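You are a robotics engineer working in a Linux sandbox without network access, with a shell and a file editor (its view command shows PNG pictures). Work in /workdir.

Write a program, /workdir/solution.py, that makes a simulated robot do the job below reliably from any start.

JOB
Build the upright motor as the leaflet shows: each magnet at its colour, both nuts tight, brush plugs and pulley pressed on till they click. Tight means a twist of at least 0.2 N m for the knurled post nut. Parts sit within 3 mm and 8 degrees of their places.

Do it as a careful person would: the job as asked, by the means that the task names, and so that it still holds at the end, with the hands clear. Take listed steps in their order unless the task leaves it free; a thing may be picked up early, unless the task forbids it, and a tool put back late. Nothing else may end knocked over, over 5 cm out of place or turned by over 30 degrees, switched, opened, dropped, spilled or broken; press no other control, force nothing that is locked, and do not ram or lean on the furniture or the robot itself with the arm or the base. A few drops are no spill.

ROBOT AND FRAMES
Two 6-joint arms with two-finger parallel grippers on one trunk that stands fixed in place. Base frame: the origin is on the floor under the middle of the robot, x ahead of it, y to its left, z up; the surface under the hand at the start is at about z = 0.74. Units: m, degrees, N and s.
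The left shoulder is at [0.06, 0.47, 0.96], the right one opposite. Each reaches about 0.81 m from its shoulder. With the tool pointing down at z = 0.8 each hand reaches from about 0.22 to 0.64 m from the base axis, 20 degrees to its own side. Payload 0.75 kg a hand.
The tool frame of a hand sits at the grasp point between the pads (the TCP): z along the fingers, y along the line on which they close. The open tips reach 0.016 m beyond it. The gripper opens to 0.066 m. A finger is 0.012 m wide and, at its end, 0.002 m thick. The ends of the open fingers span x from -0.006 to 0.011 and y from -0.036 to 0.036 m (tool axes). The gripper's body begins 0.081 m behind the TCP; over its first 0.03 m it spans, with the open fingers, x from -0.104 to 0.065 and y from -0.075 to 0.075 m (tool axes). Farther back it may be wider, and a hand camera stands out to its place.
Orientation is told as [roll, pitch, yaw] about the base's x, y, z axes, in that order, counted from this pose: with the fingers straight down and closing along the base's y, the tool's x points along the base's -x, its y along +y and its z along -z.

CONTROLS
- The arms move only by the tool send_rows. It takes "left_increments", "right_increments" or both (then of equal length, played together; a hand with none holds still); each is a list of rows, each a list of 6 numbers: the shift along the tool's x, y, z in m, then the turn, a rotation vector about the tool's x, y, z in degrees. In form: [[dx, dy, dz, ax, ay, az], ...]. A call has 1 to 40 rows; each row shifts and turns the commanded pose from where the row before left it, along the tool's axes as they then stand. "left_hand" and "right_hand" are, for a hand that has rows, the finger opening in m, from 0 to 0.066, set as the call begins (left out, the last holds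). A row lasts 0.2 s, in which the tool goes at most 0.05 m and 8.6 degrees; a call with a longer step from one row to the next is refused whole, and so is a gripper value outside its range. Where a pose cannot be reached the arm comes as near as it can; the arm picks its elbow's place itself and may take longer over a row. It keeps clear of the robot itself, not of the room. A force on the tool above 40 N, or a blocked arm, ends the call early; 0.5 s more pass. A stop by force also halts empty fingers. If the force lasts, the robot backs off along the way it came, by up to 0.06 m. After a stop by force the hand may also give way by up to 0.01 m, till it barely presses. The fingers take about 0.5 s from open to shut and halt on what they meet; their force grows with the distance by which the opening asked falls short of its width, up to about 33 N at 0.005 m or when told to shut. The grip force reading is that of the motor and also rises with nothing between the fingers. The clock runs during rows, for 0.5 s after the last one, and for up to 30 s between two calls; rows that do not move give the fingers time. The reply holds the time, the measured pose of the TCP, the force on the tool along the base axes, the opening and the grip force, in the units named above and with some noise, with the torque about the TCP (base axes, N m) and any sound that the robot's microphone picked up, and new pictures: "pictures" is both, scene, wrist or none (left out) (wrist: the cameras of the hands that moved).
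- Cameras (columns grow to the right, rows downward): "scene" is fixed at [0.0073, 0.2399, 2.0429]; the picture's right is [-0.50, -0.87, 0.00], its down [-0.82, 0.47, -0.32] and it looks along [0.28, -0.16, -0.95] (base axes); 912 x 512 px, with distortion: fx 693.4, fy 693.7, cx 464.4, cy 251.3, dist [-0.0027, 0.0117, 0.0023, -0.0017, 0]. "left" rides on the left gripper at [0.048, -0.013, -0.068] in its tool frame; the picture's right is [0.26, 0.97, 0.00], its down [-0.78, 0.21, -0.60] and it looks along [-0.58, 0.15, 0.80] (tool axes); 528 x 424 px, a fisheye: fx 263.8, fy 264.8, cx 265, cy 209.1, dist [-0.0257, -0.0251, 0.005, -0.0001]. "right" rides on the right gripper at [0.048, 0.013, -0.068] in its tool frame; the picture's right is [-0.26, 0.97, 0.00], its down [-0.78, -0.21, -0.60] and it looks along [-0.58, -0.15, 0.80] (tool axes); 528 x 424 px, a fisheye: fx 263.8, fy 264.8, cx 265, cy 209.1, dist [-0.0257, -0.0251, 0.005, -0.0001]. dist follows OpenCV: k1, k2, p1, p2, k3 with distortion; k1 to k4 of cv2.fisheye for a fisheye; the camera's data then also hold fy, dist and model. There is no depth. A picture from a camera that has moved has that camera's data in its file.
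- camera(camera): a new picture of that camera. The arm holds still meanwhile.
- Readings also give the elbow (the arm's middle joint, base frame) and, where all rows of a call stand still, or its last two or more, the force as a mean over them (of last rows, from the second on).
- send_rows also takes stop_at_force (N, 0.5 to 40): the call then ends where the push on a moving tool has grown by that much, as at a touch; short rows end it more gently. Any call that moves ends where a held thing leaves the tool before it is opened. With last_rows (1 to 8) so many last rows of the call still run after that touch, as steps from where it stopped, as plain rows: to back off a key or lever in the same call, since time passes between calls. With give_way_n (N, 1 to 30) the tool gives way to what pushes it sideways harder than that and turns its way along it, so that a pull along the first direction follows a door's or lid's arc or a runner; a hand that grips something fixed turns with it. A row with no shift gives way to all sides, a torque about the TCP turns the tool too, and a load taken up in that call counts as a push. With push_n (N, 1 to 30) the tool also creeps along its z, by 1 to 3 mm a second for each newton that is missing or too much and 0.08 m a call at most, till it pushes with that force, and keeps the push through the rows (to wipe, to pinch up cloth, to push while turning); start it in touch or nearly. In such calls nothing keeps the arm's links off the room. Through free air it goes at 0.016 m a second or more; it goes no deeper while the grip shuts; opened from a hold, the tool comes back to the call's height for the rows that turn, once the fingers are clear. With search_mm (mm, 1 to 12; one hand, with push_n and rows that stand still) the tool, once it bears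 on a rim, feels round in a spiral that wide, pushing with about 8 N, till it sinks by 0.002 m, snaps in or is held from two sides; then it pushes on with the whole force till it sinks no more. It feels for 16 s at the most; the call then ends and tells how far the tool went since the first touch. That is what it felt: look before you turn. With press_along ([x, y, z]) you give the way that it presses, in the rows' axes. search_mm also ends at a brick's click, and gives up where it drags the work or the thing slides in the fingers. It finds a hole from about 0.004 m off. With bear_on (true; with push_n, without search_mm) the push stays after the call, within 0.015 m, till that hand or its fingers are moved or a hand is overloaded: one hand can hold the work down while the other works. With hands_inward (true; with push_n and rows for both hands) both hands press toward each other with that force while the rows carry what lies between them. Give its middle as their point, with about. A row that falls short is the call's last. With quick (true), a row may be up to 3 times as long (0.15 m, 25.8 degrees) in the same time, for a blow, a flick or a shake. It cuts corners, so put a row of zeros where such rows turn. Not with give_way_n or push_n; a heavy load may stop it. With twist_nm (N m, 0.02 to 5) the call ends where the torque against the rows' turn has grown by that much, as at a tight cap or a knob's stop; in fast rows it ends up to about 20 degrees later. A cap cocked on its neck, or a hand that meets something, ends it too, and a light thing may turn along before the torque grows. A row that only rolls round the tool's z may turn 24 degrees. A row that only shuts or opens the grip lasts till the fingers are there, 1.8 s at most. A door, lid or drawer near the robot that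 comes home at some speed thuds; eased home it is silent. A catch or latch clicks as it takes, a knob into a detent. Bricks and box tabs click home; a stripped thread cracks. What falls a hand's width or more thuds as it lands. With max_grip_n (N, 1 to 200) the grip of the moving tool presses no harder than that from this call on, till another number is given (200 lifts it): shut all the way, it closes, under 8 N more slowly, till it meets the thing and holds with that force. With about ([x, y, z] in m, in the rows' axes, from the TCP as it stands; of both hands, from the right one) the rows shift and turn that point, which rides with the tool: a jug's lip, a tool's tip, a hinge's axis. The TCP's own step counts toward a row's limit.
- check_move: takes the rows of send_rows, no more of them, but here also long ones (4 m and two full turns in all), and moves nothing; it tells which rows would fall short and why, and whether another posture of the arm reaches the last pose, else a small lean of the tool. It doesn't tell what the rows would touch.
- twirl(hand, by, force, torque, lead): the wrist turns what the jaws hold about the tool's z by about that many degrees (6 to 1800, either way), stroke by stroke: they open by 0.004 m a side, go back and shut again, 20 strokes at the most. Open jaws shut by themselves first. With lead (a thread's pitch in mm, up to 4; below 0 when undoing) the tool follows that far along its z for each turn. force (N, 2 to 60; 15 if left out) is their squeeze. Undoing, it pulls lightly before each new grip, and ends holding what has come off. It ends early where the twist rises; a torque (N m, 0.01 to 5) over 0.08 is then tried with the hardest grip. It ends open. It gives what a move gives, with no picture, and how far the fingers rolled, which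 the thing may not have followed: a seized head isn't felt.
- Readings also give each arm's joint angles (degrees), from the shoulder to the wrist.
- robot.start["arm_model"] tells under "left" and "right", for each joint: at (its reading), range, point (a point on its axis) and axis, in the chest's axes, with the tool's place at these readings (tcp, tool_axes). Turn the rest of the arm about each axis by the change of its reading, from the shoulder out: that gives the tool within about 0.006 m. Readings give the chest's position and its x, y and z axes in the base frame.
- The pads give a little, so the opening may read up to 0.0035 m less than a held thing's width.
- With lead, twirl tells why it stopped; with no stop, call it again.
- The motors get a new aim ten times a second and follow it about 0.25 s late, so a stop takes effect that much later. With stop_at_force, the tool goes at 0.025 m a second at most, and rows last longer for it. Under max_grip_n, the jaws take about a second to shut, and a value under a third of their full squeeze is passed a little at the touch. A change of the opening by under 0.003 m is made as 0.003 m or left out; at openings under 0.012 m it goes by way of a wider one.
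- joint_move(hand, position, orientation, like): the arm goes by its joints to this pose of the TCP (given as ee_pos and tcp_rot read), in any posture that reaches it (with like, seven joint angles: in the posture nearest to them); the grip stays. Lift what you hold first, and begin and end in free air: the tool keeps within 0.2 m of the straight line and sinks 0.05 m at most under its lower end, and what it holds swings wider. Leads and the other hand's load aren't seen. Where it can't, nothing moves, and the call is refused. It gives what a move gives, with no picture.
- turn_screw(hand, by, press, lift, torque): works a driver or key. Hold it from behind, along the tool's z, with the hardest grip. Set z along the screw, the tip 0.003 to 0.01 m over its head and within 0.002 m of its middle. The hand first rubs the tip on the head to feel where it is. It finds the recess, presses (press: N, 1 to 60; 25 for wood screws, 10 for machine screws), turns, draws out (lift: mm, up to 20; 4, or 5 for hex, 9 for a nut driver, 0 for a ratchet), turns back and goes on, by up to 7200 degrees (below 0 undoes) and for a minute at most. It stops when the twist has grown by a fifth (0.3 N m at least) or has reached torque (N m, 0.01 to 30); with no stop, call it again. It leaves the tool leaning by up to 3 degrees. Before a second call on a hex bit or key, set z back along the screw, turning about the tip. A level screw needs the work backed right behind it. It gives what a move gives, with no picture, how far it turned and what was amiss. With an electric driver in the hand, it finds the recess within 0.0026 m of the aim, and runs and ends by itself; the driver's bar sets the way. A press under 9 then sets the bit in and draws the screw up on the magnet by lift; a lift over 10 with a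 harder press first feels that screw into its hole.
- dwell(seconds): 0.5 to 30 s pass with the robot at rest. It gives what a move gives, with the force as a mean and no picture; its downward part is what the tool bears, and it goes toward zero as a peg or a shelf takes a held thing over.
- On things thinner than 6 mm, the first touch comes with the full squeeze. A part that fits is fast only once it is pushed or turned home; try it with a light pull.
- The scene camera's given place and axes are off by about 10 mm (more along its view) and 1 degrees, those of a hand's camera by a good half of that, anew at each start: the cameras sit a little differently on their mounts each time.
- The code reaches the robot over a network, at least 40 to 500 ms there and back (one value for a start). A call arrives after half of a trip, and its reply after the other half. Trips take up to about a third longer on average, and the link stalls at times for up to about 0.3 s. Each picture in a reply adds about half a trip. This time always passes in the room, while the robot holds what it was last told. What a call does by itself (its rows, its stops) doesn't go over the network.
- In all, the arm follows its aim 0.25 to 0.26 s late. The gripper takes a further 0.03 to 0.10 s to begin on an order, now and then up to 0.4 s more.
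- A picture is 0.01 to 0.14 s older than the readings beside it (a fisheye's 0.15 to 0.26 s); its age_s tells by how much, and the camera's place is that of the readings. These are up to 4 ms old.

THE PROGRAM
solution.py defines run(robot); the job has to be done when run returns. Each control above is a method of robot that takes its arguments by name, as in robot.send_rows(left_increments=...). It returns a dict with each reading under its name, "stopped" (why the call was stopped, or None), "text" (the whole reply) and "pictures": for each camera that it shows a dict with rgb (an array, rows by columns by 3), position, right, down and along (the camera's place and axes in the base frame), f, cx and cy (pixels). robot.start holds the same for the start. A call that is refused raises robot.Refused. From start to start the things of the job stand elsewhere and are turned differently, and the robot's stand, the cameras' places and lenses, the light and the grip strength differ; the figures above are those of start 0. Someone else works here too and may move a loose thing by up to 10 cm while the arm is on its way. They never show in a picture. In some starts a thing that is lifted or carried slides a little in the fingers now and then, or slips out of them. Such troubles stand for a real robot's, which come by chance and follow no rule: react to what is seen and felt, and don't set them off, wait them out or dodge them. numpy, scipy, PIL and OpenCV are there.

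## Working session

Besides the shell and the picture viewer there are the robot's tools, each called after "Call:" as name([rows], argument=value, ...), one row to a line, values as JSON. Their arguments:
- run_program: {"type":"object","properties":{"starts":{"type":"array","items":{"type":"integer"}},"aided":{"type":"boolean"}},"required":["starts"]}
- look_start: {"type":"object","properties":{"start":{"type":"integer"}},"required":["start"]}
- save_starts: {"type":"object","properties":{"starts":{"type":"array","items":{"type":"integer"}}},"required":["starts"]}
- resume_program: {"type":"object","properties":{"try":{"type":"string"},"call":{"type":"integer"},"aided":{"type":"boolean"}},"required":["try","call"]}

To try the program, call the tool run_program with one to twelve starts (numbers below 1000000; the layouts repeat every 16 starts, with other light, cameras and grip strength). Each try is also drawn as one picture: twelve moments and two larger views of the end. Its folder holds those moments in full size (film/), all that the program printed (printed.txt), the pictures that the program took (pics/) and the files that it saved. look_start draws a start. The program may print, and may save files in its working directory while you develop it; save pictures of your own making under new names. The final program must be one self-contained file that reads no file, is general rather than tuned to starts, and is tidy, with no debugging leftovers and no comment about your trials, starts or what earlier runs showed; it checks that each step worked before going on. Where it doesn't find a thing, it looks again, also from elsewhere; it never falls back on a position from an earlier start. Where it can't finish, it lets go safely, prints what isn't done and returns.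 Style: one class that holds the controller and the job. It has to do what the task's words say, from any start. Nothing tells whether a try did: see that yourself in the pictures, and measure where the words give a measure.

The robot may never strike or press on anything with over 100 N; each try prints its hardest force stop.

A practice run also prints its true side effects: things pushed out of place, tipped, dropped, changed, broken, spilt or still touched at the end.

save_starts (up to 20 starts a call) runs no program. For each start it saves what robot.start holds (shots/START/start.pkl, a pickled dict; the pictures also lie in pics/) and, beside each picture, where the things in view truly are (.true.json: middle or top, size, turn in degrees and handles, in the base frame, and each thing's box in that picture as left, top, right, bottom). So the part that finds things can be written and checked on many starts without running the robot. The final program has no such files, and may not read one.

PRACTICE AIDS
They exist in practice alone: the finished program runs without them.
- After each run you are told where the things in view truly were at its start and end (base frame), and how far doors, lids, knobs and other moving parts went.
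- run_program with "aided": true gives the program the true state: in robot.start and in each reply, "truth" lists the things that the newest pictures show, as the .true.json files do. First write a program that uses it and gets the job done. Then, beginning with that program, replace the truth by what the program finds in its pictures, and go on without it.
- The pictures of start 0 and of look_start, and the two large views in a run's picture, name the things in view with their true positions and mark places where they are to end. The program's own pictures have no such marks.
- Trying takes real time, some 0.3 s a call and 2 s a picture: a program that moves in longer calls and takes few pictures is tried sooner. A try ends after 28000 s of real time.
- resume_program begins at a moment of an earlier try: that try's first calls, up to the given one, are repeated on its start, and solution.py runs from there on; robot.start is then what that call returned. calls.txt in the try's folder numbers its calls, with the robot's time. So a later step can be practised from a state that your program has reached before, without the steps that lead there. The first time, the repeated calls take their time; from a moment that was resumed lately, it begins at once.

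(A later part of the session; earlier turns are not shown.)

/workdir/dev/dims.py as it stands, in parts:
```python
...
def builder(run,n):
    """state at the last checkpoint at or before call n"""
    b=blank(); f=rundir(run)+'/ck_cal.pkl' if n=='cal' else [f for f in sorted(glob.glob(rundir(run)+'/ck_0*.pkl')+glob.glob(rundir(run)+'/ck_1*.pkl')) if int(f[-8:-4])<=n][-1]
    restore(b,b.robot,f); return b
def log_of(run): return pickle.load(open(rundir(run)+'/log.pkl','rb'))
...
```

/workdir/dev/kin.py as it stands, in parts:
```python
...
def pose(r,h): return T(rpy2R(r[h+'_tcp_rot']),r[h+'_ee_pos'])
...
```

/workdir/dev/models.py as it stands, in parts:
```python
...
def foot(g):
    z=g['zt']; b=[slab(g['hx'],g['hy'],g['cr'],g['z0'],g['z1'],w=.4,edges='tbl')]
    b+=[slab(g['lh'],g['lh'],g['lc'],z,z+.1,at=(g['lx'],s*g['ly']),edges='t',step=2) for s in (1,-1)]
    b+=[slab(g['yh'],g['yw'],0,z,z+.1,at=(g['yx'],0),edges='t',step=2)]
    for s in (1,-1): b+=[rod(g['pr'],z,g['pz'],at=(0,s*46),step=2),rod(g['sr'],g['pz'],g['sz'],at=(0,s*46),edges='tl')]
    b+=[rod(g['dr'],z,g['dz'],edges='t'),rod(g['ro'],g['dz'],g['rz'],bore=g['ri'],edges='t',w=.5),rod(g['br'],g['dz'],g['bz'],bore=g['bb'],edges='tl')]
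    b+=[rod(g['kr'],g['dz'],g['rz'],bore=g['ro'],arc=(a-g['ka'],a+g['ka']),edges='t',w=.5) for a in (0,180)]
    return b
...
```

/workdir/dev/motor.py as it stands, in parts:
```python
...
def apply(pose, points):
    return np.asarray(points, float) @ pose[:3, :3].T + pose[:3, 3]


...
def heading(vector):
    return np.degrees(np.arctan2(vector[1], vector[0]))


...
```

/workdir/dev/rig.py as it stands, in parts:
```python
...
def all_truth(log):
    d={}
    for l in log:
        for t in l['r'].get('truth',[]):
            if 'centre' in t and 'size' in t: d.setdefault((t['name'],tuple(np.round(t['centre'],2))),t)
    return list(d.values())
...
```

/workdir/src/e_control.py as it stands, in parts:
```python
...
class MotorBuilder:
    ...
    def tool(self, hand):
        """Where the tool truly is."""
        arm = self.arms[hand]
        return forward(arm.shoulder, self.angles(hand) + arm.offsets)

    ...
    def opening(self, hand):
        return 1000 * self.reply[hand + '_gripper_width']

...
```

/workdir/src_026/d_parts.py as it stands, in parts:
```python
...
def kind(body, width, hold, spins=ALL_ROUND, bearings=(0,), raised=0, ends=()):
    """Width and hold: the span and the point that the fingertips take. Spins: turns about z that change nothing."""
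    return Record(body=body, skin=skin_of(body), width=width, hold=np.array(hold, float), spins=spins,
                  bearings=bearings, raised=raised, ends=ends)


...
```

```bash
cd /workdir; sed -n '/^495 route/,/^530/p' runs/043_start141/debug.txt | cut -c1-200; cat > dev/fing.py <<'E'
"""fing.py RUN name a z: fingers against a thing's true pose"""
from dims import *
L=log_of(sys.argv[1]); a,z=int(sys.argv[3]),int(sys.argv[4]); b=builder(sys.argv[1],a)
for n in range(a,z+1):
    l=L[n]; r=l['r']; kw=l['kw']; b.reply=r; h='left' if 'left_increments' in kw else 'right'
    T=b.tool(h); w=b.opening(h)
    tips=[apply(T,[x,s*w/2,16]).round(1).tolist() for s in (1,-1) for x in (-1.5,8.1)]
    th=[((np.array(t['centre'])*1e3).round(1).tolist(),t['yaw'],t.get('tilt')) for t in r.get('truth',[]) if sys.argv[2] in t['name'] and 'centre' in t and t['centre'][0]>.6]
    print(n,'w %.1f'%w,tips,th)
print(b.table, b.foot[:3,3], [(t['centre']) for t in all_truth(L[:a]) if 'foot' in t['name']][-1])
for k,p in b.parts.items():
    if sys.argv[2] in k and p.pose is not None: print(k,apply(p.pose,p.kind.middle).round(1),heading(p.pose[:2,2]))
E
./py dev/fing.py 043_start141 plug 505 512 | cut -c1-220; ./py dev/fing.py 038_start77 plug 463 467 | cut -c1-220
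```

```text
495 route right plug [('r', 15.7), ('r', 1.5), ('l', 2.5), ('l', 4.0)] 42.74 30.0 13
500 rest sup 0.88 n 127 right plug [-0.57 -0.77 -0.84  0.75  0.47 -0.  ]
506 unsettled [-1.39 -1.17  1.19  0.04 -0.53 -0.04]
507 rest sup 0.85 n 121 right plug [-0.43 -0.4  -0.69  0.03  0.02 -0.  ]
509 at grasp [-0.38 -0.42 -0.14  0.03  0.14  0.04] 0.05 4.65 18.1 [-7.0, -5.7, 2.6]
510 felt 0.35 [-3.3, -4.4, 2.2]
511 shut 0.0 25.6 [-2.8, -3.1, 1.6]
512 MISHAP the right plug was not gripped well
521 spotted sup 0.83 n 290 right plug 0.81 [ 192.51 -163.45    6.61] 90.0
521 MISHAP no arm can take the right plug to its place
523 spot sup 0.82 n 460 right
525 calibrate sup 0.85 n 499 [-1.92  3.85  0.44  0.18  0.15  0.28]
527 calibrate sup 0.81 n 435 [-0.53 -0.85 -0.39  0.16 -0.25  0.4 ]
529 calibrate sup 0.80 n 426 [ 0.11  0.8   0.4  -0.09  0.    0.09]
531 calibrate sup 0.80 n 524 [ 0.17 -1.1  -0.66 -0.16 -0.06 -0.13]
533 calibrate sup 0.86 n 124 [ 0.56 -0.2   1.73 -0.33 -0.23 -0.2 ]
535 calibrate sup 0.81 n 263 [ 0.02 -0.74 -0.26 -0.74 -0.09 -0.48]
537 calibrate sup 0.79 n 363 [-0.44  0.04 -0.44 -0.16 -0.02 -0.04]
539 calibrate sup 0.75 n 281 [ 0.11  1.28  0.07 -0.03  0.07  0.23]
541 calibrate sup 0.80 n 226 [-0.6   0.98  0.49  0.1   0.09  0.37]
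543 calibrate sup 0.50 n 20 [-1.61  3.68 -0.18 -2.67 -2.33  2.01]
543 calibrate sup 0.82 n 464 [-0.17 -0.06 -0.07 -0.06 -0.12 -0.2 ]
543 calibrate sup 0.85 n 493 [ 0.38  0.59  0.4   0.1  -0.35  0.  ]
543 calibrate sup 0.81 n 437 [-0.36 -0.35 -0.12  0.18 -0.37  0.33]
543 calibrate sup 0.79 n 426 [ 0.27  0.32  0.02 -0.08 -0.19  0.04]
543 calibrate sup 0.80 n 524 [-0.15 -0.67 -0.25 -0.02 -0.23 -0.02]
543 calibrate sup 0.87 n 123 [ 0.56 -0.65  1.62 -0.3  -0.35 -0.2 ]
543 calibrate sup 0.82 n 264 [-0.07 -0.58 -0.13 -0.65 -0.13 -0.45]
543 calibrate sup 0.79 n 366 [-0.02 -0.31 -0.35 -0.16 -0.13 -0.09]
543 calibrate sup 0.75 n 280 [ 0.31  0.93 -0.1  -0.06 -0.02  0.18]
543 calibrate sup 0.80 n 226 [-0.39  0.42  0.41  0.08  0.03  0.33]
543 calibrate sup 0.42 n 23 [-1.89  3.26 -1.59 -0.16 -0.35  0.42]
546 spot sup 0.87 n 444 left
548 calibrate sup 0.87 n 484 [-0.77 -0.65  0.1  -0.22  0.02 -0.15]
550 calibrate sup 0.85 n 547 [ 0.06 -0.34 -0.26 -0.05  0.05  0.01]
552 calibrate sup 0.88 n 449 [-0.48 -0.47 -0.94 -0.03  0.27 -0.13]
554 calibrate sup 0.86 n 501 [-0.23  0.12  0.3  -0.25 -0.05 -0.12]
556 calibrate sup 0.92 n 35 [-0.86  1.34  0.33 -0.14  0.43  0.17]
558 calibrate sup 0.87 n 461 [ 0.32  0.43  0.23 -0.11 -0.27 -0.12]
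560 calibrate sup 0.87 n 220 [-0.13 -0.14 -0.55 -0.09  0.13 -0.6 ]
562 calibrate sup 0.00 n 0 [-6.   -6.78 -6.4   0.    0.    0.  ]
564 calibrate sup 0.87 n 153 [-0.58  1.72 -0.46 -0.04  0.48  0.19]
566 calibrate sup 0.00 n 0 [-6.01 -6.77 -6.4   0.    0.    0.  ]
566 calibrate sup 0.87 n 450 [ 0.    0.17  0.   -0.24  0.11  0.05]
566 calibrate sup 0.87 n 481 [-0.14 -0.37  0.32 -0.31  0.    0.  ]
566 calibrate sup 0.85 n 545 [ 0.22 -0.1  -0.02 -0.13 -0.01  0.1 ]
566 calibrate sup 0.88 n 446 [ 0.17 -0.19 -0.35 -0.08  0.16 -0.  ]
566 calibrate sup 0.86 n 501 [-0.25 -0.01  0.22 -0.26 -0.01 -0.06]
566 calibrate sup 0.93 n 35 [-0.86  1.2   0.24 -0.24  0.41  0.19]
566 calibrate sup 0.87 n 461 [ 0.21  0.25  0.15 -0.14 -0.22 -0.08]
566 calibrate sup 0.87 n 220 [-0.   -0.   -0.47 -0.1   0.11 -0.52]
566 calibrate sup 0.00 n 0 [-5.63 -6.35 -6.    0.    0.    0.  ]
566 calibrate sup 0.86 n 153 [-0.39  1.08 -0.78 -0.01  0.54  0.16]
566 calibrate sup 0.00 n 0 [-5.63 -6.35 -6.    0.    0.    0.  ]
566 spotted sup 0.66 n 605 parts block 0.65 [149.48 -90.32  10.76] 0.0
566 spotted sup 0.75 n 422 pulley 0.72 [  24.47 -172.61    6.07] 0.0
566 spotted sup 0.78 n 259 right plug 0.75 [ 192.07 -163.36    6.45] 90.0
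566 MISHAP no arm can take the right plug to its place
570 spot sup 0.81 n 453 right
572 calibrate sup 0.82 n 498 [-2.12  3.4   0.12  0.07  0.09  0.16]
574 calibrate sup 0.82 n 440 [-0.77 -0.78 -0.32  0.17 -0.15  0.44]
576 calibrate sup 0.80 n 429 [ 0.67  1.04  0.09 -0.06 -0.02 -0.05]
578 calibrate sup 0.78 n 526 [ 0.51 -0.96 -0.62 -0.06 -0.25 -0.1 ]
580 calibrate sup 0.80 n 363 [0.13 0.04 0.9  0.06 0.02 0.08]
582 calibrate sup 0.77 n 415 [-0.42 -0.62 -0.98 -0.24 -0.08 -0.08]
584 calibrate sup 0.77 n 380 [-0.92 -0.65 -0.4  -0.22 -0.22 -0.11]
586 calibrate sup 0.85 n 117 [ 0.99  1.88 -2.43 -0.52  0.23 -0.04]
588 calibrate sup 0.80 n 89 [-1.52 -0.13  2.94  0.62 -0.58  0.12]
590 calibrate sup 0.74 n 7 [-0.26 -3.59  1.08 -0.27 -0.2   0.05]
590 calibrate sup 0.81 n 451 [-0.18 -0.    0.04 -0.12 -0.08 -0.12]
590 calibrate sup 0.83 n 491 [ 0.37  0.59  0.4  -0.05 -0.33 -0.04]
590 calibrate sup 0.82 n 442 [-0.34 -0.06  0.13  0.07 -0.27  0.4 ]
590 calibrate sup 0.80 n 429 [ 0.67  0.71 -0.11 -0.13 -0.2  -0.1 ]
590 calibrate sup 0.78 n 529 [ 0.22 -0.37 -0.25 -0.02 -0.34  0.06]
590 calibrate sup 0.80 n 367 [ 0.01 -0.1   0.78  0.01 -0.1   0.08]
590 calibrate sup 0.77 n 414 [-0.12 -0.26 -0.69 -0.21 -0.14 -0.05]
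590 calibrate sup 0.77 n 381 [-0.7  -0.65 -0.28 -0.21 -0.26 -0.1 ]
590 calibrate sup 0.85 n 117 [ 0.35  1.18 -1.74 -0.4   0.15  0.15]
590 calibrate sup 0.82 n 91 [-1.36 -0.53  4.34  1.54 -0.76  0.18]
590 calibrate sup 0.75 n 7 [-0.04 -2.03 -0.99 -0.39 -0.25  0.13]
593 spot sup 0.88 n 456 left
595 calibrate sup 0.87 n 483 [-0.95 -0.47  0.13 -0.17  0.09 -0.25]
597 calibrate sup 0.85 n 548 [ 0.03 -0.36 -0.08 -0.03  0.09  0.02]
599 calibrate sup 0.87 n 451 [-0.21 -0.4  -0.93 -0.02  0.24 -0.19]
601 calibrate sup 0.82 n 498 [-0.5   0.25  0.14 -0.26 -0.13 -0.21]
603 calibrate sup 0.87 n 400 [-0.25 -0.16 -1.48 -0.1   0.02  0.  ]
605 calibrate sup 0.89 n 264 [ 0.46  0.68  1.18 -0.13 -0.4   0.13]
607 calibrate sup 0.86 n 385 [ 0.5   0.64 -0.26  0.09  0.07 -0.07]
609 calibrate sup 0.86 n 288 [-0.39  0.36 -0.61 -0.01  0.05  0.16]
611 calibrate sup 0.74 n 1 [-2.52  5.03 -0.72  0.23 -0.17 -0.06]
613 calibrate sup 0.86 n 84 [-0.29  0.65 -1.14 -0.02  0.15  0.2 ]
613 calibrate sup 0.88 n 460 [-0.13  0.02 -0.02 -0.31  0.24 -0.02]
613 calibrate sup 0.87 n 478 [-0.04 -0.07  0.31 -0.31  0.13 -0.14]
613 calibrate sup 0.85 n 547 [ 0.21 -0.05  0.22 -0.14  0.1   0.03]
613 calibrate sup 0.87 n 446 [ 0.46 -0.1  -0.32 -0.1   0.17 -0.08]
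613 calibrate sup 0.82 n 497 [-0.36  0.02  0.28 -0.34  0.03 -0.27]
613 calibrate sup 0.87 n 400 [-0.32 -0.13 -0.7  -0.24  0.12 -0.12]
613 calibrate sup 0.88 n 265 [ 0.17  0.02  0.91 -0.25 -0.25  0.08]
613 calibrate sup 0.86 n 386 [ 0.31  0.28 -0.14  0.02  0.12 -0.09]
613 calibrate sup 0.86 n 288 [-0.29  0.35 -0.38 -0.03  0.07  0.17]
613 calibrate sup 0.73 n 1 [-1.43  2.83 -2.98  0.17 -0.11 -0.1 ]
613 calibrate sup 0.86 n 84 [-0.18  1.56  0.26 -0.32  0.19  0.09]
613 spotted sup 0.65 n 583 parts block 0.64 [149.31 -91.21  10.81] 0.0
613 spotted sup 0.79 n 458 pulley 0.73 [  24.97 -172.75    5.86] 0.0
613 spotted sup 0.79 n 247 right plug 0.75 [ 191.58 -163.46    6.54] 90.0
613 MISHAP no arm can take the right plug to its place
617 spot sup 0.82 n 449 right
619 calibrate sup 0.82 n 499 [-2.64  3.7   0.49  0.17  0.19  0.25]
621 calibrate sup 0.82 n 438 [-0.6  -0.52 -0.58  0.1  -0.3   0.39]
623 calibrate sup 0.79 n 429 [ 0.62  1.04  0.75  0.01 -0.11 -0.06]
625 calibrate sup 0.79 n 521 [ 0.36 -0.88 -0.66 -0.12 -0.12 -0.08]
627 calibrate sup 0.82 n 340 [-0.07  0.26  0.76 -0.06  0.11  0.19]
629 calibrate sup 0.80 n 375 [-0.38 -0.02 -1.16 -0.19 -0.12 -0.08]
631 calibrate sup 0.78 n 374 [-1.27  0.32 -0.28 -0.09  0.05  0.1 ]
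633 calibrate sup 0.78 n 293 [-0.89  0.55  0.06 -0.06  0.16 -0.11]
635 calibrate sup 0.00 n 0 [-6.03 -6.75 -6.4   0.    0.    0.  ]
637 calibrate sup 0.77 n 41 [ 0.11 -1.69  2.65 -0.38  0.46  0.07]
637 calibrate sup 0.82 n 450 [ 0.34 -0.19 -0.11 -0.13 -0.13 -0.21]
637 calibrate sup 0.82 n 491 [ 0.03  0.55  0.47  0.06 -0.25 -0.02]
637 calibrate sup 0.82 n 437 [-0.53 -0.36 -0.14  0.08 -0.45  0.29]
637 calibrate sup 0.79 n 429 [ 0.59  0.59  0.02 -0.1  -0.23 -0.09]
637 calibrate sup 0.79 n 523 [ 0.16 -0.41 -0.09  0.04 -0.31  0.  ]
637 calibrate sup 0.82 n 339 [ 0.09  0.38  0.68 -0.04  0.02  0.19]
637 calibrate sup 0.80 n 376 [ 0.17 -0.52 -0.85 -0.18 -0.27 -0.09]
637 calibrate sup 0.78 n 375 [-0.51 -0.4  -0.09 -0.14 -0.11  0.05]
637 calibrate sup 0.78 n 291 [-0.35  0.36  0.03 -0.08  0.09 -0.1 ]
637 calibrate sup 0.00 n 0 [-5.66 -6.33 -6.    0.    0.    0.  ]
637 calibrate sup 0.78 n 46 [ 0.27 -0.35  1.61 -0.26  0.01 -0.  ]
640 spot sup 0.87 n 448 left
642 calibrate sup 0.87 n 484 [-0.4  -0.99  0.47 -0.25 -0.09 -0.2 ]
644 calibrate sup 0.84 n 546 [-0.08 -0.22 -0.05 -0.04  0.07  0.03]
646 calibrate sup 0.88 n 450 [-0.3   0.24 -1.    0.01  0.12 -0.04]
648 calibrate sup 0.85 n 513 [-0.17  0.53  0.59 -0.18 -0.08 -0.09]
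650 calibrate sup 0.84 n 248 [-0.17  0.12 -0.33  0.02  0.17 -0.05]
652 calibrate sup 0.87 n 372 [ 0.65  0.54  0.8  -0.18 -0.48  0.04]
654 calibrate sup 0.88 n 393 [ 0.75  0.85 -0.34 -0.02 -0.06 -0.22]
656 calibrate sup 0.89 n 44 [ 3.72 -2.46 -5.61  0.65  0.67  0.62]
658 calibrate sup 0.89 n 74 [-0.47  1.87  2.54 -1.53 -0.52 -0.09]
660 calibrate sup 0.62 n 11 [ 0.57  0.55 -5.92 -0.38  0.18  0.13]
660 calibrate sup 0.87 n 452 [-0.31  0.09 -0.31 -0.17  0.27  0.02]
660 calibrate sup 0.88 n 483 [-0.05 -0.68  0.21 -0.3   0.05 -0.1 ]
660 calibrate sup 0.84 n 546 [-0.01 -0.21 -0.04 -0.08  0.08  0.04]
660 calibrate sup 0.88 n 448 [ 0.18  0.03 -0.52 -0.03  0.07  0.01]
660 calibrate sup 0.85 n 511 [-0.26  0.23  0.36 -0.21  0.   -0.1 ]
660 calibrate sup 0.84 n 248 [-0.34  0.11 -0.2  -0.04  0.22 -0.08]
660 calibrate sup 0.87 n 372 [ 0.34 -0.03  0.52 -0.23 -0.34  0.03]
660 calibrate sup 0.88 n 393 [ 0.5   0.53 -0.33 -0.05 -0.03 -0.22]
660 calibrate sup 0.87 n 44 [ 0.54 -0.1  -1.9   0.05  0.12  0.29]
660 calibrate sup 0.86 n 80 [-0.97  4.25  4.65 -0.97 -0.62  0.15]
660 calibrate sup 0.52 n 11 [ 0.27  3.08 -3.38 -0.29 -0.07  0.09]
660 spotted sup 0.66 n 596 parts block 0.65 [149.38 -90.93  10.9 ] 0.0
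660 spotted sup 0.74 n 433 pulley 0.72 [  24.56 -172.64    6.07] 0.0
660 spotted sup 0.78 n 254 right plug 0.75 [ 191.82 -163.6     6.4 ] 90.0
660 MISHAP no arm can take the right plug to its place
664 spot sup 0.82 n 451 right
666 calibrate sup 0.84 n 500 [-2.32  3.8   0.24  0.18  0.1   0.19]
668 calibrate sup 0.83 n 434 [-0.65 -0.95 -0.46  0.16 -0.26  0.4 ]
670 calibrate sup 0.79 n 430 [0.21 1.25 0.71 0.03 0.04 0.  ]
672 calibrate sup 0.78 n 530 [-0.05 -0.9  -0.52 -0.07 -0.21 -0.05]
674 calibrate sup 0.84 n 125 [ 0.2  -0.22  1.45 -0.42 -0.22 -0.14]
676 calibrate sup 0.82 n 262 [-0.57 -0.82 -0.26 -0.76 -0.15 -0.63]
678 calibrate sup 0.78 n 367 [-1.03  0.18 -0.53 -0.15  0.01 -0.02]
680 calibrate sup 0.75 n 280 [ 0.06  0.46 -0.05 -0.2   0.02  0.06]
682 calibrate sup 0.82 n 226 [-0.27  1.35  0.41  0.13  0.17  0.32]
684 calibrate sup 0.56 n 30 [-2.94  2.2  -0.76  0.91 -2.43  1.56]
684 calibrate sup 0.82 n 451 [ 0.23 -0.06 -0.   -0.1  -0.1  -0.12]
684 calibrate sup 0.85 n 492 [ 0.43  0.48  0.23  0.05 -0.34  0.  ]
684 calibrate sup 0.82 n 436 [-0.31 -0.55 -0.17  0.14 -0.41  0.36]
684 calibrate sup 0.80 n 429 [ 0.43  0.78  0.16  0.   -0.14  0.03]
684 calibrate sup 0.78 n 531 [-0.08 -0.48 -0.16  0.05 -0.34  0.04]
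684 calibrate sup 0.85 n 125 [ 0.44 -0.45  1.24 -0.42 -0.34 -0.09]
684 calibrate sup 0.82 n 262 [-0.46 -0.71 -0.1  -0.68 -0.23 -0.58]
684 calibrate sup 0.78 n 366 [-0.45 -0.2  -0.43 -0.14 -0.11 -0.06]
684 calibrate sup 0.75 n 280 [ 0.29  0.51 -0.19 -0.21 -0.05  0.04]
684 calibrate sup 0.82 n 226 [-0.16  0.94  0.19  0.11  0.11  0.27]
684 calibrate sup 0.53 n 30 [-0.74 -3.13  2.12  0.26 -2.28  0.62]
687 spot sup 0.86 n 446 left
689 calibrate sup 0.87 n 484 [-0.68 -0.45  0.07 -0.18  0.14 -0.13]
691 calibrate sup 0.85 n 544 [ 0.2  -0.2  -0.38 -0.04  0.03 -0.06]
693 calibrate sup 0.87 n 449 [-0.37 -0.42 -1.1  -0.05  0.24 -0.14]
695 calibrate sup 0.85 n 506 [-0.26  0.29  0.12 -0.19  0.06 -0.04]
697 calibrate sup 0.95 n 30 [-0.6   1.13  0.34 -0.01  0.25  0.14]
699 calibrate sup 0.87 n 458 [ 0.47 -0.02  0.48 -0.02 -0.29 -0.03]
701 calibrate sup 0.88 n 220 [-0.09 -0.02 -0.3  -0.17  0.16 -0.67]
703 calibrate sup 0.00 n 0 [-6.   -6.78 -6.4   0.    0.    0.  ]
705 calibrate sup 0.87 n 154 [-0.48  1.56 -0.58 -0.04  0.5   0.21]
707 calibrate sup 0.00 n 0 [-6.01 -6.77 -6.4   0.    0.    0.  ]
707 calibrate sup 0.86 n 452 [-0.06  0.04  0.06 -0.25  0.06  0.04]
707 calibrate sup 0.87 n 481 [-0.26 -0.26  0.35 -0.3   0.09  0.01]
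707 calibrate sup 0.85 n 544 [ 0.24 -0.08 -0.06 -0.14 -0.01  0.02]
707 calibrate sup 0.87 n 445 [ 0.19 -0.11 -0.56 -0.12  0.16 -0.02]
707 calibrate sup 0.85 n 506 [-0.26  0.13  0.09 -0.22  0.11  0.  ]
707 calibrate sup 0.95 n 30 [-0.56  0.87  0.49 -0.1   0.28  0.15]
707 calibrate sup 0.87 n 458 [ 0.34 -0.03  0.34 -0.06 -0.22  0.01]
707 calibrate sup 0.87 n 219 [-0.02  0.08 -0.26 -0.18  0.15 -0.62]
707 calibrate sup 0.00 n 0 [-5.63 -6.35 -6.    0.    0.    0.  ]
707 calibrate sup 0.87 n 154 [-0.43  1.18 -0.41 -0.09  0.5   0.19]
707 calibrate sup 0.00 n 0 [-5.63 -6.35 -6.    0.    0.    0.  ]
707 spotted sup 0.68 n 607 parts block 0.67 [149.37 -90.34  10.93] 0.0
707 spotted sup 0.75 n 421 pulley 0.72 [  24.71 -172.47    6.12] 0.0
707 spotted sup 0.77 n 259 right plug 0.74 [ 192.26 -163.18    6.36] 90.0
707 MISHAP no arm can take the right plug to its place
505 w 18.1 [[658.4, -81.0, 768.7], [651.9, -75.2, 764.6], [652.0, -94.9, 759.1], [645.5, -89.1, 755.0]] [([662.0, -88.0, 746.0], -25.0, 90)]
506 w 18.1 [[660.7, -84.2, 767.4], [654.3, -78.4, 763.3], [654.2, -98.1, 757.8], [647.8, -92.3, 753.7]] [([662.0, -88.0, 746.0], -25.0, 90)]
507 w 18.1 [[661.0, -84.0, 767.7], [654.6, -78.2, 763.5], [654.5, -97.9, 758.1], [648.1, -92.1, 753.9]] [([662.0, -88.0, 746.0], -25.0, 90)]
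508 w 18.1 [[668.1, -77.7, 754.4], [661.7, -71.8, 750.3], [661.5, -91.5, 744.8], [655.1, -85.7, 740.8]] [([662.0, -88.0, 746.0], -25.0, 90)]
509 w 18.1 [[664.4, -73.1, 754.3], [657.9, -67.3, 750.3], [657.9, -87.0, 744.7], [651.4, -81.2, 740.7]] [([673.0, -66.0, 747.0], -115.0, 90)]
510 w 18.1 [[664.9, -72.1, 754.7], [658.4, -66.3, 750.7], [658.4, -86.0, 745.1], [652.0, -80.2, 741.0]] [([673.0, -65.0, 747.0], -115.0, 90)]
511 w 0.0 [[660.8, -79.4, 745.8], [654.3, -73.5, 741.8], [660.8, -79.4, 745.8], [654.3, -73.5, 741.8]] [([673.0, -65.0, 747.0], -115.0, 90)]
512 w 17.7 [[664.9, -68.8, 754.6], [658.4, -63.0, 750.6], [658.7, -82.3, 745.0], [652.2, -76.5, 741.0]] [([673.0, -65.0, 747.0], -115.0, 90)]
738.8446253726073 [493.68 117.1  738.59] [0.494, 0.111, 0.786]
left plug [494.6 131.6 820.5] 37.83161535092124
right plug [664.8 -80.2 745.1] 154.05302994031746
463 w 18.3 [[667.6, -77.1, 756.2], [661.2, -71.1, 752.1], [660.8, -91.0, 746.4], [654.4, -85.1, 742.4]] [([662.0, -88.0, 746.0], -25.0, 90)]
464 w 18.3 [[665.3, -74.3, 755.8], [658.9, -68.4, 751.7], [658.6, -88.3, 746.1], [652.2, -82.5, 742.0]] [([663.0, -86.0, 746.0], 65.0, 90)]
465 w 18.3 [[666.2, -73.2, 755.5], [659.8, -67.3, 751.4], [659.5, -87.2, 745.8], [653.1, -81.3, 741.7]] [([663.0, -86.0, 746.0], 65.0, 90)]
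466 w 11.4 [[665.0, -75.5, 753.6], [658.6, -69.7, 749.5], [660.9, -84.3, 747.6], [654.5, -78.4, 743.4]] [([664.0, -85.0, 746.0], 57.0, 88)]
467 w 11.4 [[662.5, -76.7, 763.7], [656.1, -70.9, 759.7], [658.3, -85.5, 757.9], [651.8, -79.7, 753.8]] [([661.0, -86.0, 757.0], 60.0, 89)]
740.0231560653688 [498.26 114.61 740.13] [0.5, 0.11, 0.786]
left plug [665.2 -81.2 746.4] 153.87454861165693
right plug [494.5   7.7 746. ] 43.75145736245523
```

```bash
cd /workdir; cat src/b_shapes.py; sed -n 1,200p dev/dims.py; cat dev/drops.py
```

```text
# ------------------------------------------------------------------ shapes
# A body is a list of solids. Edges are rows of point, tangent and weight.

def arc_edge(at, radius, z, step, start=0, end=360):
    count = max(int(np.radians(end - start) * round(radius) / step), 3 if end - start < 360 else 14)
    a = np.radians(start + (end - start) * (np.arange(count) + 0.5) / count)
    return np.c_[at[0] + radius * np.cos(a), at[1] + radius * np.sin(a), z + 0 * a, -np.sin(a), np.cos(a), 0 * a]


def line_edge(a, b, step):
    a, way = np.array(a, float), np.subtract(b, a)
    count = max(int(round(length(way)) / step), 1)
    return np.c_[a + np.outer((np.arange(count) + 0.5) / count, way), np.tile(way / (length(way) + 1e-9), (count, 1))]


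def polar(radius, angle):
    return radius * np.array([np.cos(np.radians(angle)), np.sin(np.radians(angle))])


def prism(radius, low, high, at=(0, 0), half=None, bore=0, holes=(), arc=None, edges='top bottom sides',
          step=1.5, weight=1.0, vivid=False):
    """An upright cylinder, tube or piece of a tube; with half, a box whose corners have that radius.

    A vivid one is made out by its hue rather than by light and shade.
    """
    at = np.array(at, float)
    core = np.zeros(2) if half is None else np.subtract(half, radius)
    start, end = arc or (0, 360)
    if half is None:
        corners = [(at, start, end)]
    else:
        corners = [(at + core * np.sign(polar(1, a + 45)), a, a + 90) for a in (0, 90, 180, 270)]

    def rim(z, with_holes):
        parts = [arc_edge(centre, radius, z, step, a, b) for centre, a, b in corners if radius > 1]
        if half is not None:
            parts += [line_edge([*(corners[i - 1][0] + polar(radius, a)), z], [*(centre + polar(radius, a)), z], step)
                      for i, (centre, a, _) in enumerate(corners)]
        if bore and (with_holes or bore > 10):
            parts.append(arc_edge(at, bore, z, step, start, end))
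        parts += [line_edge([*(at + polar(bore, a)), z], [*(at + polar(radius, a)), z], step) for a in arc or ()]
        return parts + [arc_edge((x, y), r, z, 1.2) for x, y, r in holes if with_holes]

    lines = [np.zeros((0, 6))]
    lines += rim(high, True) if 'top' in edges else []
    lines += rim(low, 'hole' in edges) if 'bottom' in edges else []
    if 'sides' in edges:
        lines += [line_edge([*(at + polar(r, a)), low], [*(at + polar(r, a)), high], step)
                  for a in arc or () for r in (bore, radius)]
    lines = np.vstack(lines)
    skin = np.vstack(rim(0, False))[::max(round(2.5 / step), 1), :3]
    skin = np.vstack([skin + [0, 0, z] for z in np.linspace(low, high, int((high - low) / 4) + 2)])
    solid = Record(planes=None, radius=radius, low=low, high=high, at=at, core=core, bore=bore, holes=holes, arc=arc,
                   corners=corners if 'sides' in edges else [], step=step, weight=weight, vivid=vivid,
                   lines=np.c_[lines, np.full(len(lines), weight)])
    lid = lattice(core + radius, (5, 5))
    lid = lid[within(solid, lid, 0)] + at
    solid.skin = np.vstack([skin, np.c_[lid, np.full(len(lid), high)]])
    return solid


def convex(vertices, lines=()):
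    lines = np.vstack([np.zeros((0, 6)), *lines])
    return Record(planes=np.unique(ConvexHull(vertices).equations.round(6), axis=0), skin=np.array(vertices, float),
                  corners=[], vivid=False, lines=np.c_[lines, np.ones(len(lines))])


def placed(solid, pose):
    """A whole prism at a pose that is turned about z by right angles only."""
    def flat(x, y):
        return apply(pose, [x, y, 0])[:2]

    yaw, lines = heading(pose[:2, 0]), solid.lines
    return Record(**vars(solid) | dict(
        at=flat(*solid.at), core=np.abs(pose[:2, :2] @ solid.core), low=solid.low + pose[2, 3], high=solid.high + pose[2, 3],
        holes=[(*flat(x, y), r) for x, y, r in solid.holes], corners=[(flat(*at), a + yaw, b + yaw) for at, a, b in solid.corners],
        skin=apply(pose, solid.skin), lines=np.c_[apply(pose, lines[:, :3]), lines[:, 3:6] @ pose[:3, :3].T, lines[:, 6]]))


def within(solid, points, pad):
    """Which points, given from a prism's axis, lie in its cross-section."""
    inside = length(np.maximum(np.abs(points) - solid.core, 0)) < solid.radius + pad
    if solid.bore:
        inside &= length(points) > solid.bore - pad
    for x, y, r in solid.holes:
        inside &= length(points + solid.at - (x, y)) > r - pad
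    if solid.arc:
        off = wrap(np.degrees(np.arctan2(points[..., 1], points[..., 0])) - sum(solid.arc) / 2)
        inside &= np.abs(off) < (solid.arc[1] - solid.arc[0]) / 2 + np.degrees(pad / solid.radius)
    return inside


def outline(body, eye):
    """A body's edges, with the outlines that its round sides have from the eye."""
    found = []
    for solid in body:
        found.append(solid.lines)
        for centre, start, end in solid.corners:
            way = eye[:2] - centre
            if length(way) > 1.05 * solid.radius:
                for side in (1, -1):
                    angle = heading(way) + side * np.degrees(np.arccos(solid.radius / length(way)))
                    if (angle - start) % 360 <= end - start:
                        point = centre + polar(solid.radius, angle)
                        line = line_edge([*point, solid.low], [*point, solid.high], solid.step)
                        found.append(np.c_[line, np.full(len(line), solid.weight)])
    return np.vstack(found)


def hidden(body, points, eye, pad=-0.15):
    """Which points have a solid of the body between them and the eye."""
    result = np.zeros(len(points), bool)
    way = eye - points
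    rise, run = np.where(np.abs(way[:, 2]) < 1e-6, 1e-6, way[:, 2]), length(way[:, :2]) ** 2 + 1e-9
    for solid in body:
        if solid.planes is not None:
            rate = way @ solid.planes[:, :3].T
            t = (pad - points @ solid.planes[:, :3].T - solid.planes[:, 3]) / np.where(np.abs(rate) < 1e-9, 1e-9, rate)
            result |= np.where(rate < 0, t, 0).max(1).clip(0) < np.where(rate >= 0, t, 1).min(1).clip(None, 1)
        elif solid.high - solid.low > 0.35:
            origin = points[:, :2] - solid.at
            b = (origin * way[:, :2]).sum(1)
            square = b * b - run * (length(origin) ** 2 - (length(solid.core) + solid.radius + pad) ** 2)
            root = np.sqrt(np.maximum(square, 0))
            low, high = (solid.low - pad - points[:, 2]) / rise, (solid.high + pad - points[:, 2]) / rise
            enter = np.maximum(np.maximum((-b - root) / run, np.minimum(low, high)), 0)
            leave = np.minimum(np.minimum((-b + root) / run, np.maximum(low, high)), 1)
            i = np.flatnonzero((square > 0) & (leave > enter) & ~result)
            if len(i):
                t = enter[i, None] + (leave - enter)[i, None] * np.linspace(0.01, 0.99, 14)
                result[i] = within(solid, origin[i, None] + t[..., None] * way[i, None, :2], pad).any(1)
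    return result


def skin_of(body):
    return np.vstack([solid.skin for solid in body])


def finger(side):
    """One finger, with its inner face at y = 0."""
    def mirrored(points):
        return np.array(points, float) * [1, side, 1]

    a, b, c, d, e = mirrored([(-1.53, -0.06, 16), (8.13, -0.06, 16), (8.13, 2.22, 16), (-23.55, 6.09, -44),
                              (16.12, 19.55, -24)])
    lines = [line_edge(a + (b - a) * 0.12, b + (a - b) * 0.12, 0.85), line_edge(a + (d - a) * 0.02, d, 1.55),
             line_edge(c + (e - c) * 0.03, e, 1.4)]
    blade = [(x, y, 16) for x in (-1.53, 8.13) for y in (-0.06, 2.22)]
    blade += [(x, y, -64) for x in (-30.9, 24.1) for y in (8.1, 36.9)]
    root = [(x, y, z) for x, z in ((17.5, -36), (25.5, -41), (31.5, -46), (33.5, -56), (31.5, -70), (0, -80),
                                   (-34.5, -80), (-28.5, -58)) for y in (7, 9 - z / 2)]
    return [convex(mirrored(blade), lines), convex(mirrored(root))]


FINGERS = {side: finger(side) for side in (1, -1)}


def fingers(opening):
    body = []
    for side, solids in FINGERS.items():
        offset = np.array([0, side * opening / 2, 0])
        for solid in solids:
            planes = solid.planes.copy()
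            planes[:, 3] -= planes[:, :3] @ offset
            body.append(Record(planes=planes, skin=solid.skin + offset, corners=[], vivid=False,
                               lines=solid.lines + [*offset, 0, 0, 0, 0]))
    return body


HOUSING = [convex([(x, side * y, z) for x, y, z in corners for side in (1, -1)]) for corners in (
    [(side * x, y, z) for side in (1, -1) for x, y in ((23, 75), (34, 20)) for z in (-75, -95)],
    [(-20, 15, -100), (-103, 23, -93), (-113, 23, -120), (-70, 23, -140), (-20, 15, -135)],
    [(30, 25, -72), (52, 25, -65), (64, 25, -76), (60, 25, -90), (30, 25, -90)],
    [(x, 32, z) for x in (-30, 30) for z in range(-95, -231, -27)])]
HOUSING_CORNERS = skin_of(HOUSING)

PLATE_TOP, POST_Y, POST_TOP, STUD_TOP = 14.0, 46.0, 74.5, 92.0
FOOT_FACE = [prism(7, 5, 10, half=(45.1, 65.1), step=3, weight=0.4),
             prism(0, 14, 14.1, at=(-37.05, 0), half=(4.7, 26.2), edges='top', step=2),
             prism(25.1, 14, 14.4, edges='top'),
             *[prism(5.9, 14, 14.1, at=(-25.05, y), half=(10.9, 10.9), edges='top', step=2) for y in (45.4, -45.4)]]
FOOT = [*FOOT_FACE,
        prism(7, 9, 13.9, half=(42, 62), edges='', step=3),
        prism(7.6, 14.4, 23.5, bore=3.2, edges='top sides'),
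        prism(19, 14.4, 22.6, bore=16.45, edges='top', weight=0.5),
        *[prism(24.4, 14.4, 22.6, bore=19, arc=(a - 38, a + 38), edges='top', weight=0.5) for a in (0, 180)],
        *[prism(4.84, 14, POST_TOP, at=(0, y), step=2) for y in (POST_Y, -POST_Y)],
        *[prism(2.96, POST_TOP, 90.8, at=(0, y), edges='top sides') for y in (POST_Y, -POST_Y)]]


"""offline: rebuild views from a run's log, fit model dimensions"""
from rig import *
from motor import *
import sys, motor
class Fake:
    def __init__(s,start): s.start=start
def blank(start=None):
    old=MotorBuilder.camera_mount; MotorBuilder.camera_mount=lambda s,h:shift(48,-13*HANDS[h],-68)
    b=MotorBuilder(Fake(start or pickle.load(open('/workdir/shots/0/start.pkl','rb')))); MotorBuilder.camera_mount=old; return b
def rundir(run): return sorted(glob.glob(f'/workdir/runs/{run}*'),key=len)[0]
def builder(run,n):
    """state at the last checkpoint at or before call n"""
    b=blank(); f=rundir(run)+'/ck_cal.pkl' if n=='cal' else [f for f in sorted(glob.glob(rundir(run)+'/ck_0*.pkl')+glob.glob(rundir(run)+'/ck_1*.pkl')) if int(f[-8:-4])<=n][-1]
    restore(b,b.robot,f); return b
def log_of(run): return pickle.load(open(rundir(run)+'/log.pkl','rb'))
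def view_at(b,L,n,base=0):
    r=L[n-base]['r']; b.reply=r; hand=[h for h in r['pictures'] if h!='scene'][0]
    v=make_view(r['pictures'][hand]); v.hand,v.angles,v.jaws,v.n=hand,b.angles(hand),fingers(b.opening(hand)),n
    return b.situate(v)
def talk(b): b.debug=lambda tag,view,body,found,info=None: print(tag,f"sup {found.support:.2f} n {found.seen:.0f}" if found else '',*([x if isinstance(x,(str,list,bool)) else np.round(x,2) for x in info] if isinstance(info,tuple) else [info]))
def dimfit(model,g,free,items,reaches=(5,4,3,2,2),sig=2.,pose_sd=(10,10,10,5,5,.01)):
    """items: [view, pose, others, group]; poses in a group move together (in the body frame)"""
    g0=dict(g); groups=sorted({it[3] for it in items}); nf=len(free)
    for reach in reaches:
        A=[];D=[];W=[]
        for v,M,others,grp in items:
            eye=apply(invert(M),v.camera[:3,3]); body=model(g); E=outline(body,eye)
            ok=~hidden(body,E[:,:3],eye)&in_sight(v,apply(M,E[:,:3]),others); i=np.flatnonzero(ok)
            P=apply(M,E[i,:3]); uv=project(v,P); al=(project(v,P+.05*E[i,3:6]@M[:3,:3].T)-uv)/.05; sc=length(al)+1e-9; n=al[:,::-1]*[1,-1]/sc[:,None]
            d,st=nearest_edges(v,uv,n,reach); J=np.zeros((len(i),nf+6*len(groups)))
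            for a,key in enumerate(free):
                for e in (.002,-.002):
                    E2=outline(model({**g,key:g[key]+e}),eye)
                    if len(E2)==len(E): J[:,a]=((project(v,apply(M,E2[i,:3]))-uv)*n).sum(1)/e; break
            k=nf+6*groups.index(grp)
            J[:,k:k+6]=np.stack([((project(v,apply(M@from_six(e),E[i,:3]))-uv)*n).sum(1)/1e-3 for e in np.eye(6)*1e-3],1)
            A.append(J);D.append(d);W.append(np.minimum(st,20)/20*E[i,6]*np.minimum(1,sc/1.5))
        A=np.vstack(A);d=np.concatenate(D);w0=np.concatenate(W);x=np.zeros(A.shape[1])
        pr=np.r_[np.full(nf,1/sig**2),np.tile(1/np.square(pose_sd),len(groups))]; b0=np.r_[[g0[k]-g[k] for k in free],np.zeros(6*len(groups))]
        for c in (reach,reach/2,reach/3,reach/4):
            w=w0/(1+((d-A@x)/c)**2); H=A.T@(A*w[:,None])+np.diag(pr); x=np.linalg.solve(H,A.T@(w*d)+pr*b0)
        for a,key in enumerate(free): g[key]+=x[a]
        for it in items: k=nf+6*groups.index(it[3]); it[1]=it[1]@from_six(x[k:k+6])
    sd=np.sqrt(np.diag(np.linalg.inv(H)))[:nf]*.5
    print('med res',np.median(np.abs(d-A@x)[w0>0]).round(3),{k:f'{g[k]:.2f}±{s:.2f}' for k,s in zip(free,sd)})
def sheet(ims,cols=4,out='/workdir/v/a.png'):
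    ims=list(ims); cols=min(cols,len(ims))
    while len(ims)%cols: ims.append(ims[0]*0)
    cv2.imwrite(out,np.vstack([np.hstack(ims[i:i+cols]) for i in range(0,len(ims),cols)]))
def crop(view,centre,half,out=500,gamma=.75):
    c=project(view,np.array(centre,float)); s=out/2/half
    im=cv2.warpAffine(view.lens['rgb'][:,:,::-1],np.array([[-s,0,out/2+s*c[0]],[0,-s,out/2+s*c[1]]]),(out,out),flags=cv2.INTER_CUBIC)
    return (255*(im/255.)**gamma).astype(np.uint8)
import sys, traceback
sys.path.insert(0, '/workdir/dev')
from rig import Logged, instrument, np
import motor as m

NAMES = ['ring', 'red magnet', 'blue magnet', 'left nut', 'right nut']
TIP = {'left nut': 'down', 'right nut': 'side', 'red magnet': 'side'}


def upset(b, part):
    """lays a part down another way up by the program's own handling, then forgets where it is"""
    how = TIP[part.name]
    for rest in {'down': [part.kind.rests[1], m.upside_down(13)], 'side': [part.kind.rests[1]], 'side2': [part.kind.rests[1]]}[how]:
        carries = list(m.carries_for(part.kind, True)); places = b.free_places(part, rest); cloud = b.cloud(part)
        starts = m.equivalents(part.kind, [part.pose], range(-32, 33, 8))[0]; ends = m.equivalents(part.kind, places).reshape(-1, 4, 4); best = (np.inf,)
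        for c in carries:
            if not c.exact: continue
            s = b.strain(c.hand, starts @ c.grip); e = b.strain(c.hand, ends @ c.grip)
            if s.min() + e.min() < best[0]:
                (cs, i), (ce, j) = b.easiest(c.hand, starts @ c.grip, part, c.width + 8), b.easiest(c.hand, ends @ c.grip, part, c.width + 8)
                if cs + ce < best[0]: best = (cs + ce, c, starts[i], ends[j])
        if best[0] == np.inf: raise RuntimeError('no way to upset it')
        plan = best[1]; plan.start, plan.end = best[2:]
        b.debug('UPSET', None, None, None, (part.name, best[0]))
        b.pick(part, plan); b.set_down(plan.hand, plan.end); part.failures.clear()
    part.last_seen, part.pose = part.pose, None


def run(robot):
    R = Logged(robot)
    try:
        b = m.MotorBuilder(R); instrument(b, R); b.screw_down = lambda nut: None
        for name in NAMES:
            part = b.parts[name]
            if name in TIP:
                try: b.find(part); upset(b, part)
                except RuntimeError as e: print('upset failed', name, e); b.debug('MISHAP', None, None, None, e)
            if not b.install(part): print(name, 'FAILED'); part.fitted = False
            else: b.debug('DONE', None, None, None, name)
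            if 'nut' in name: part.done = False; part.pose = m.shift(z=5.5) @ part.pose if part.fitted else part.pose
        print('time', R.log[-1]['r']['time_s'], 'calls', len(R.log))
    except Exception:
        traceback.print_exc(file=sys.stdout)
    finally:
        R.save()
```

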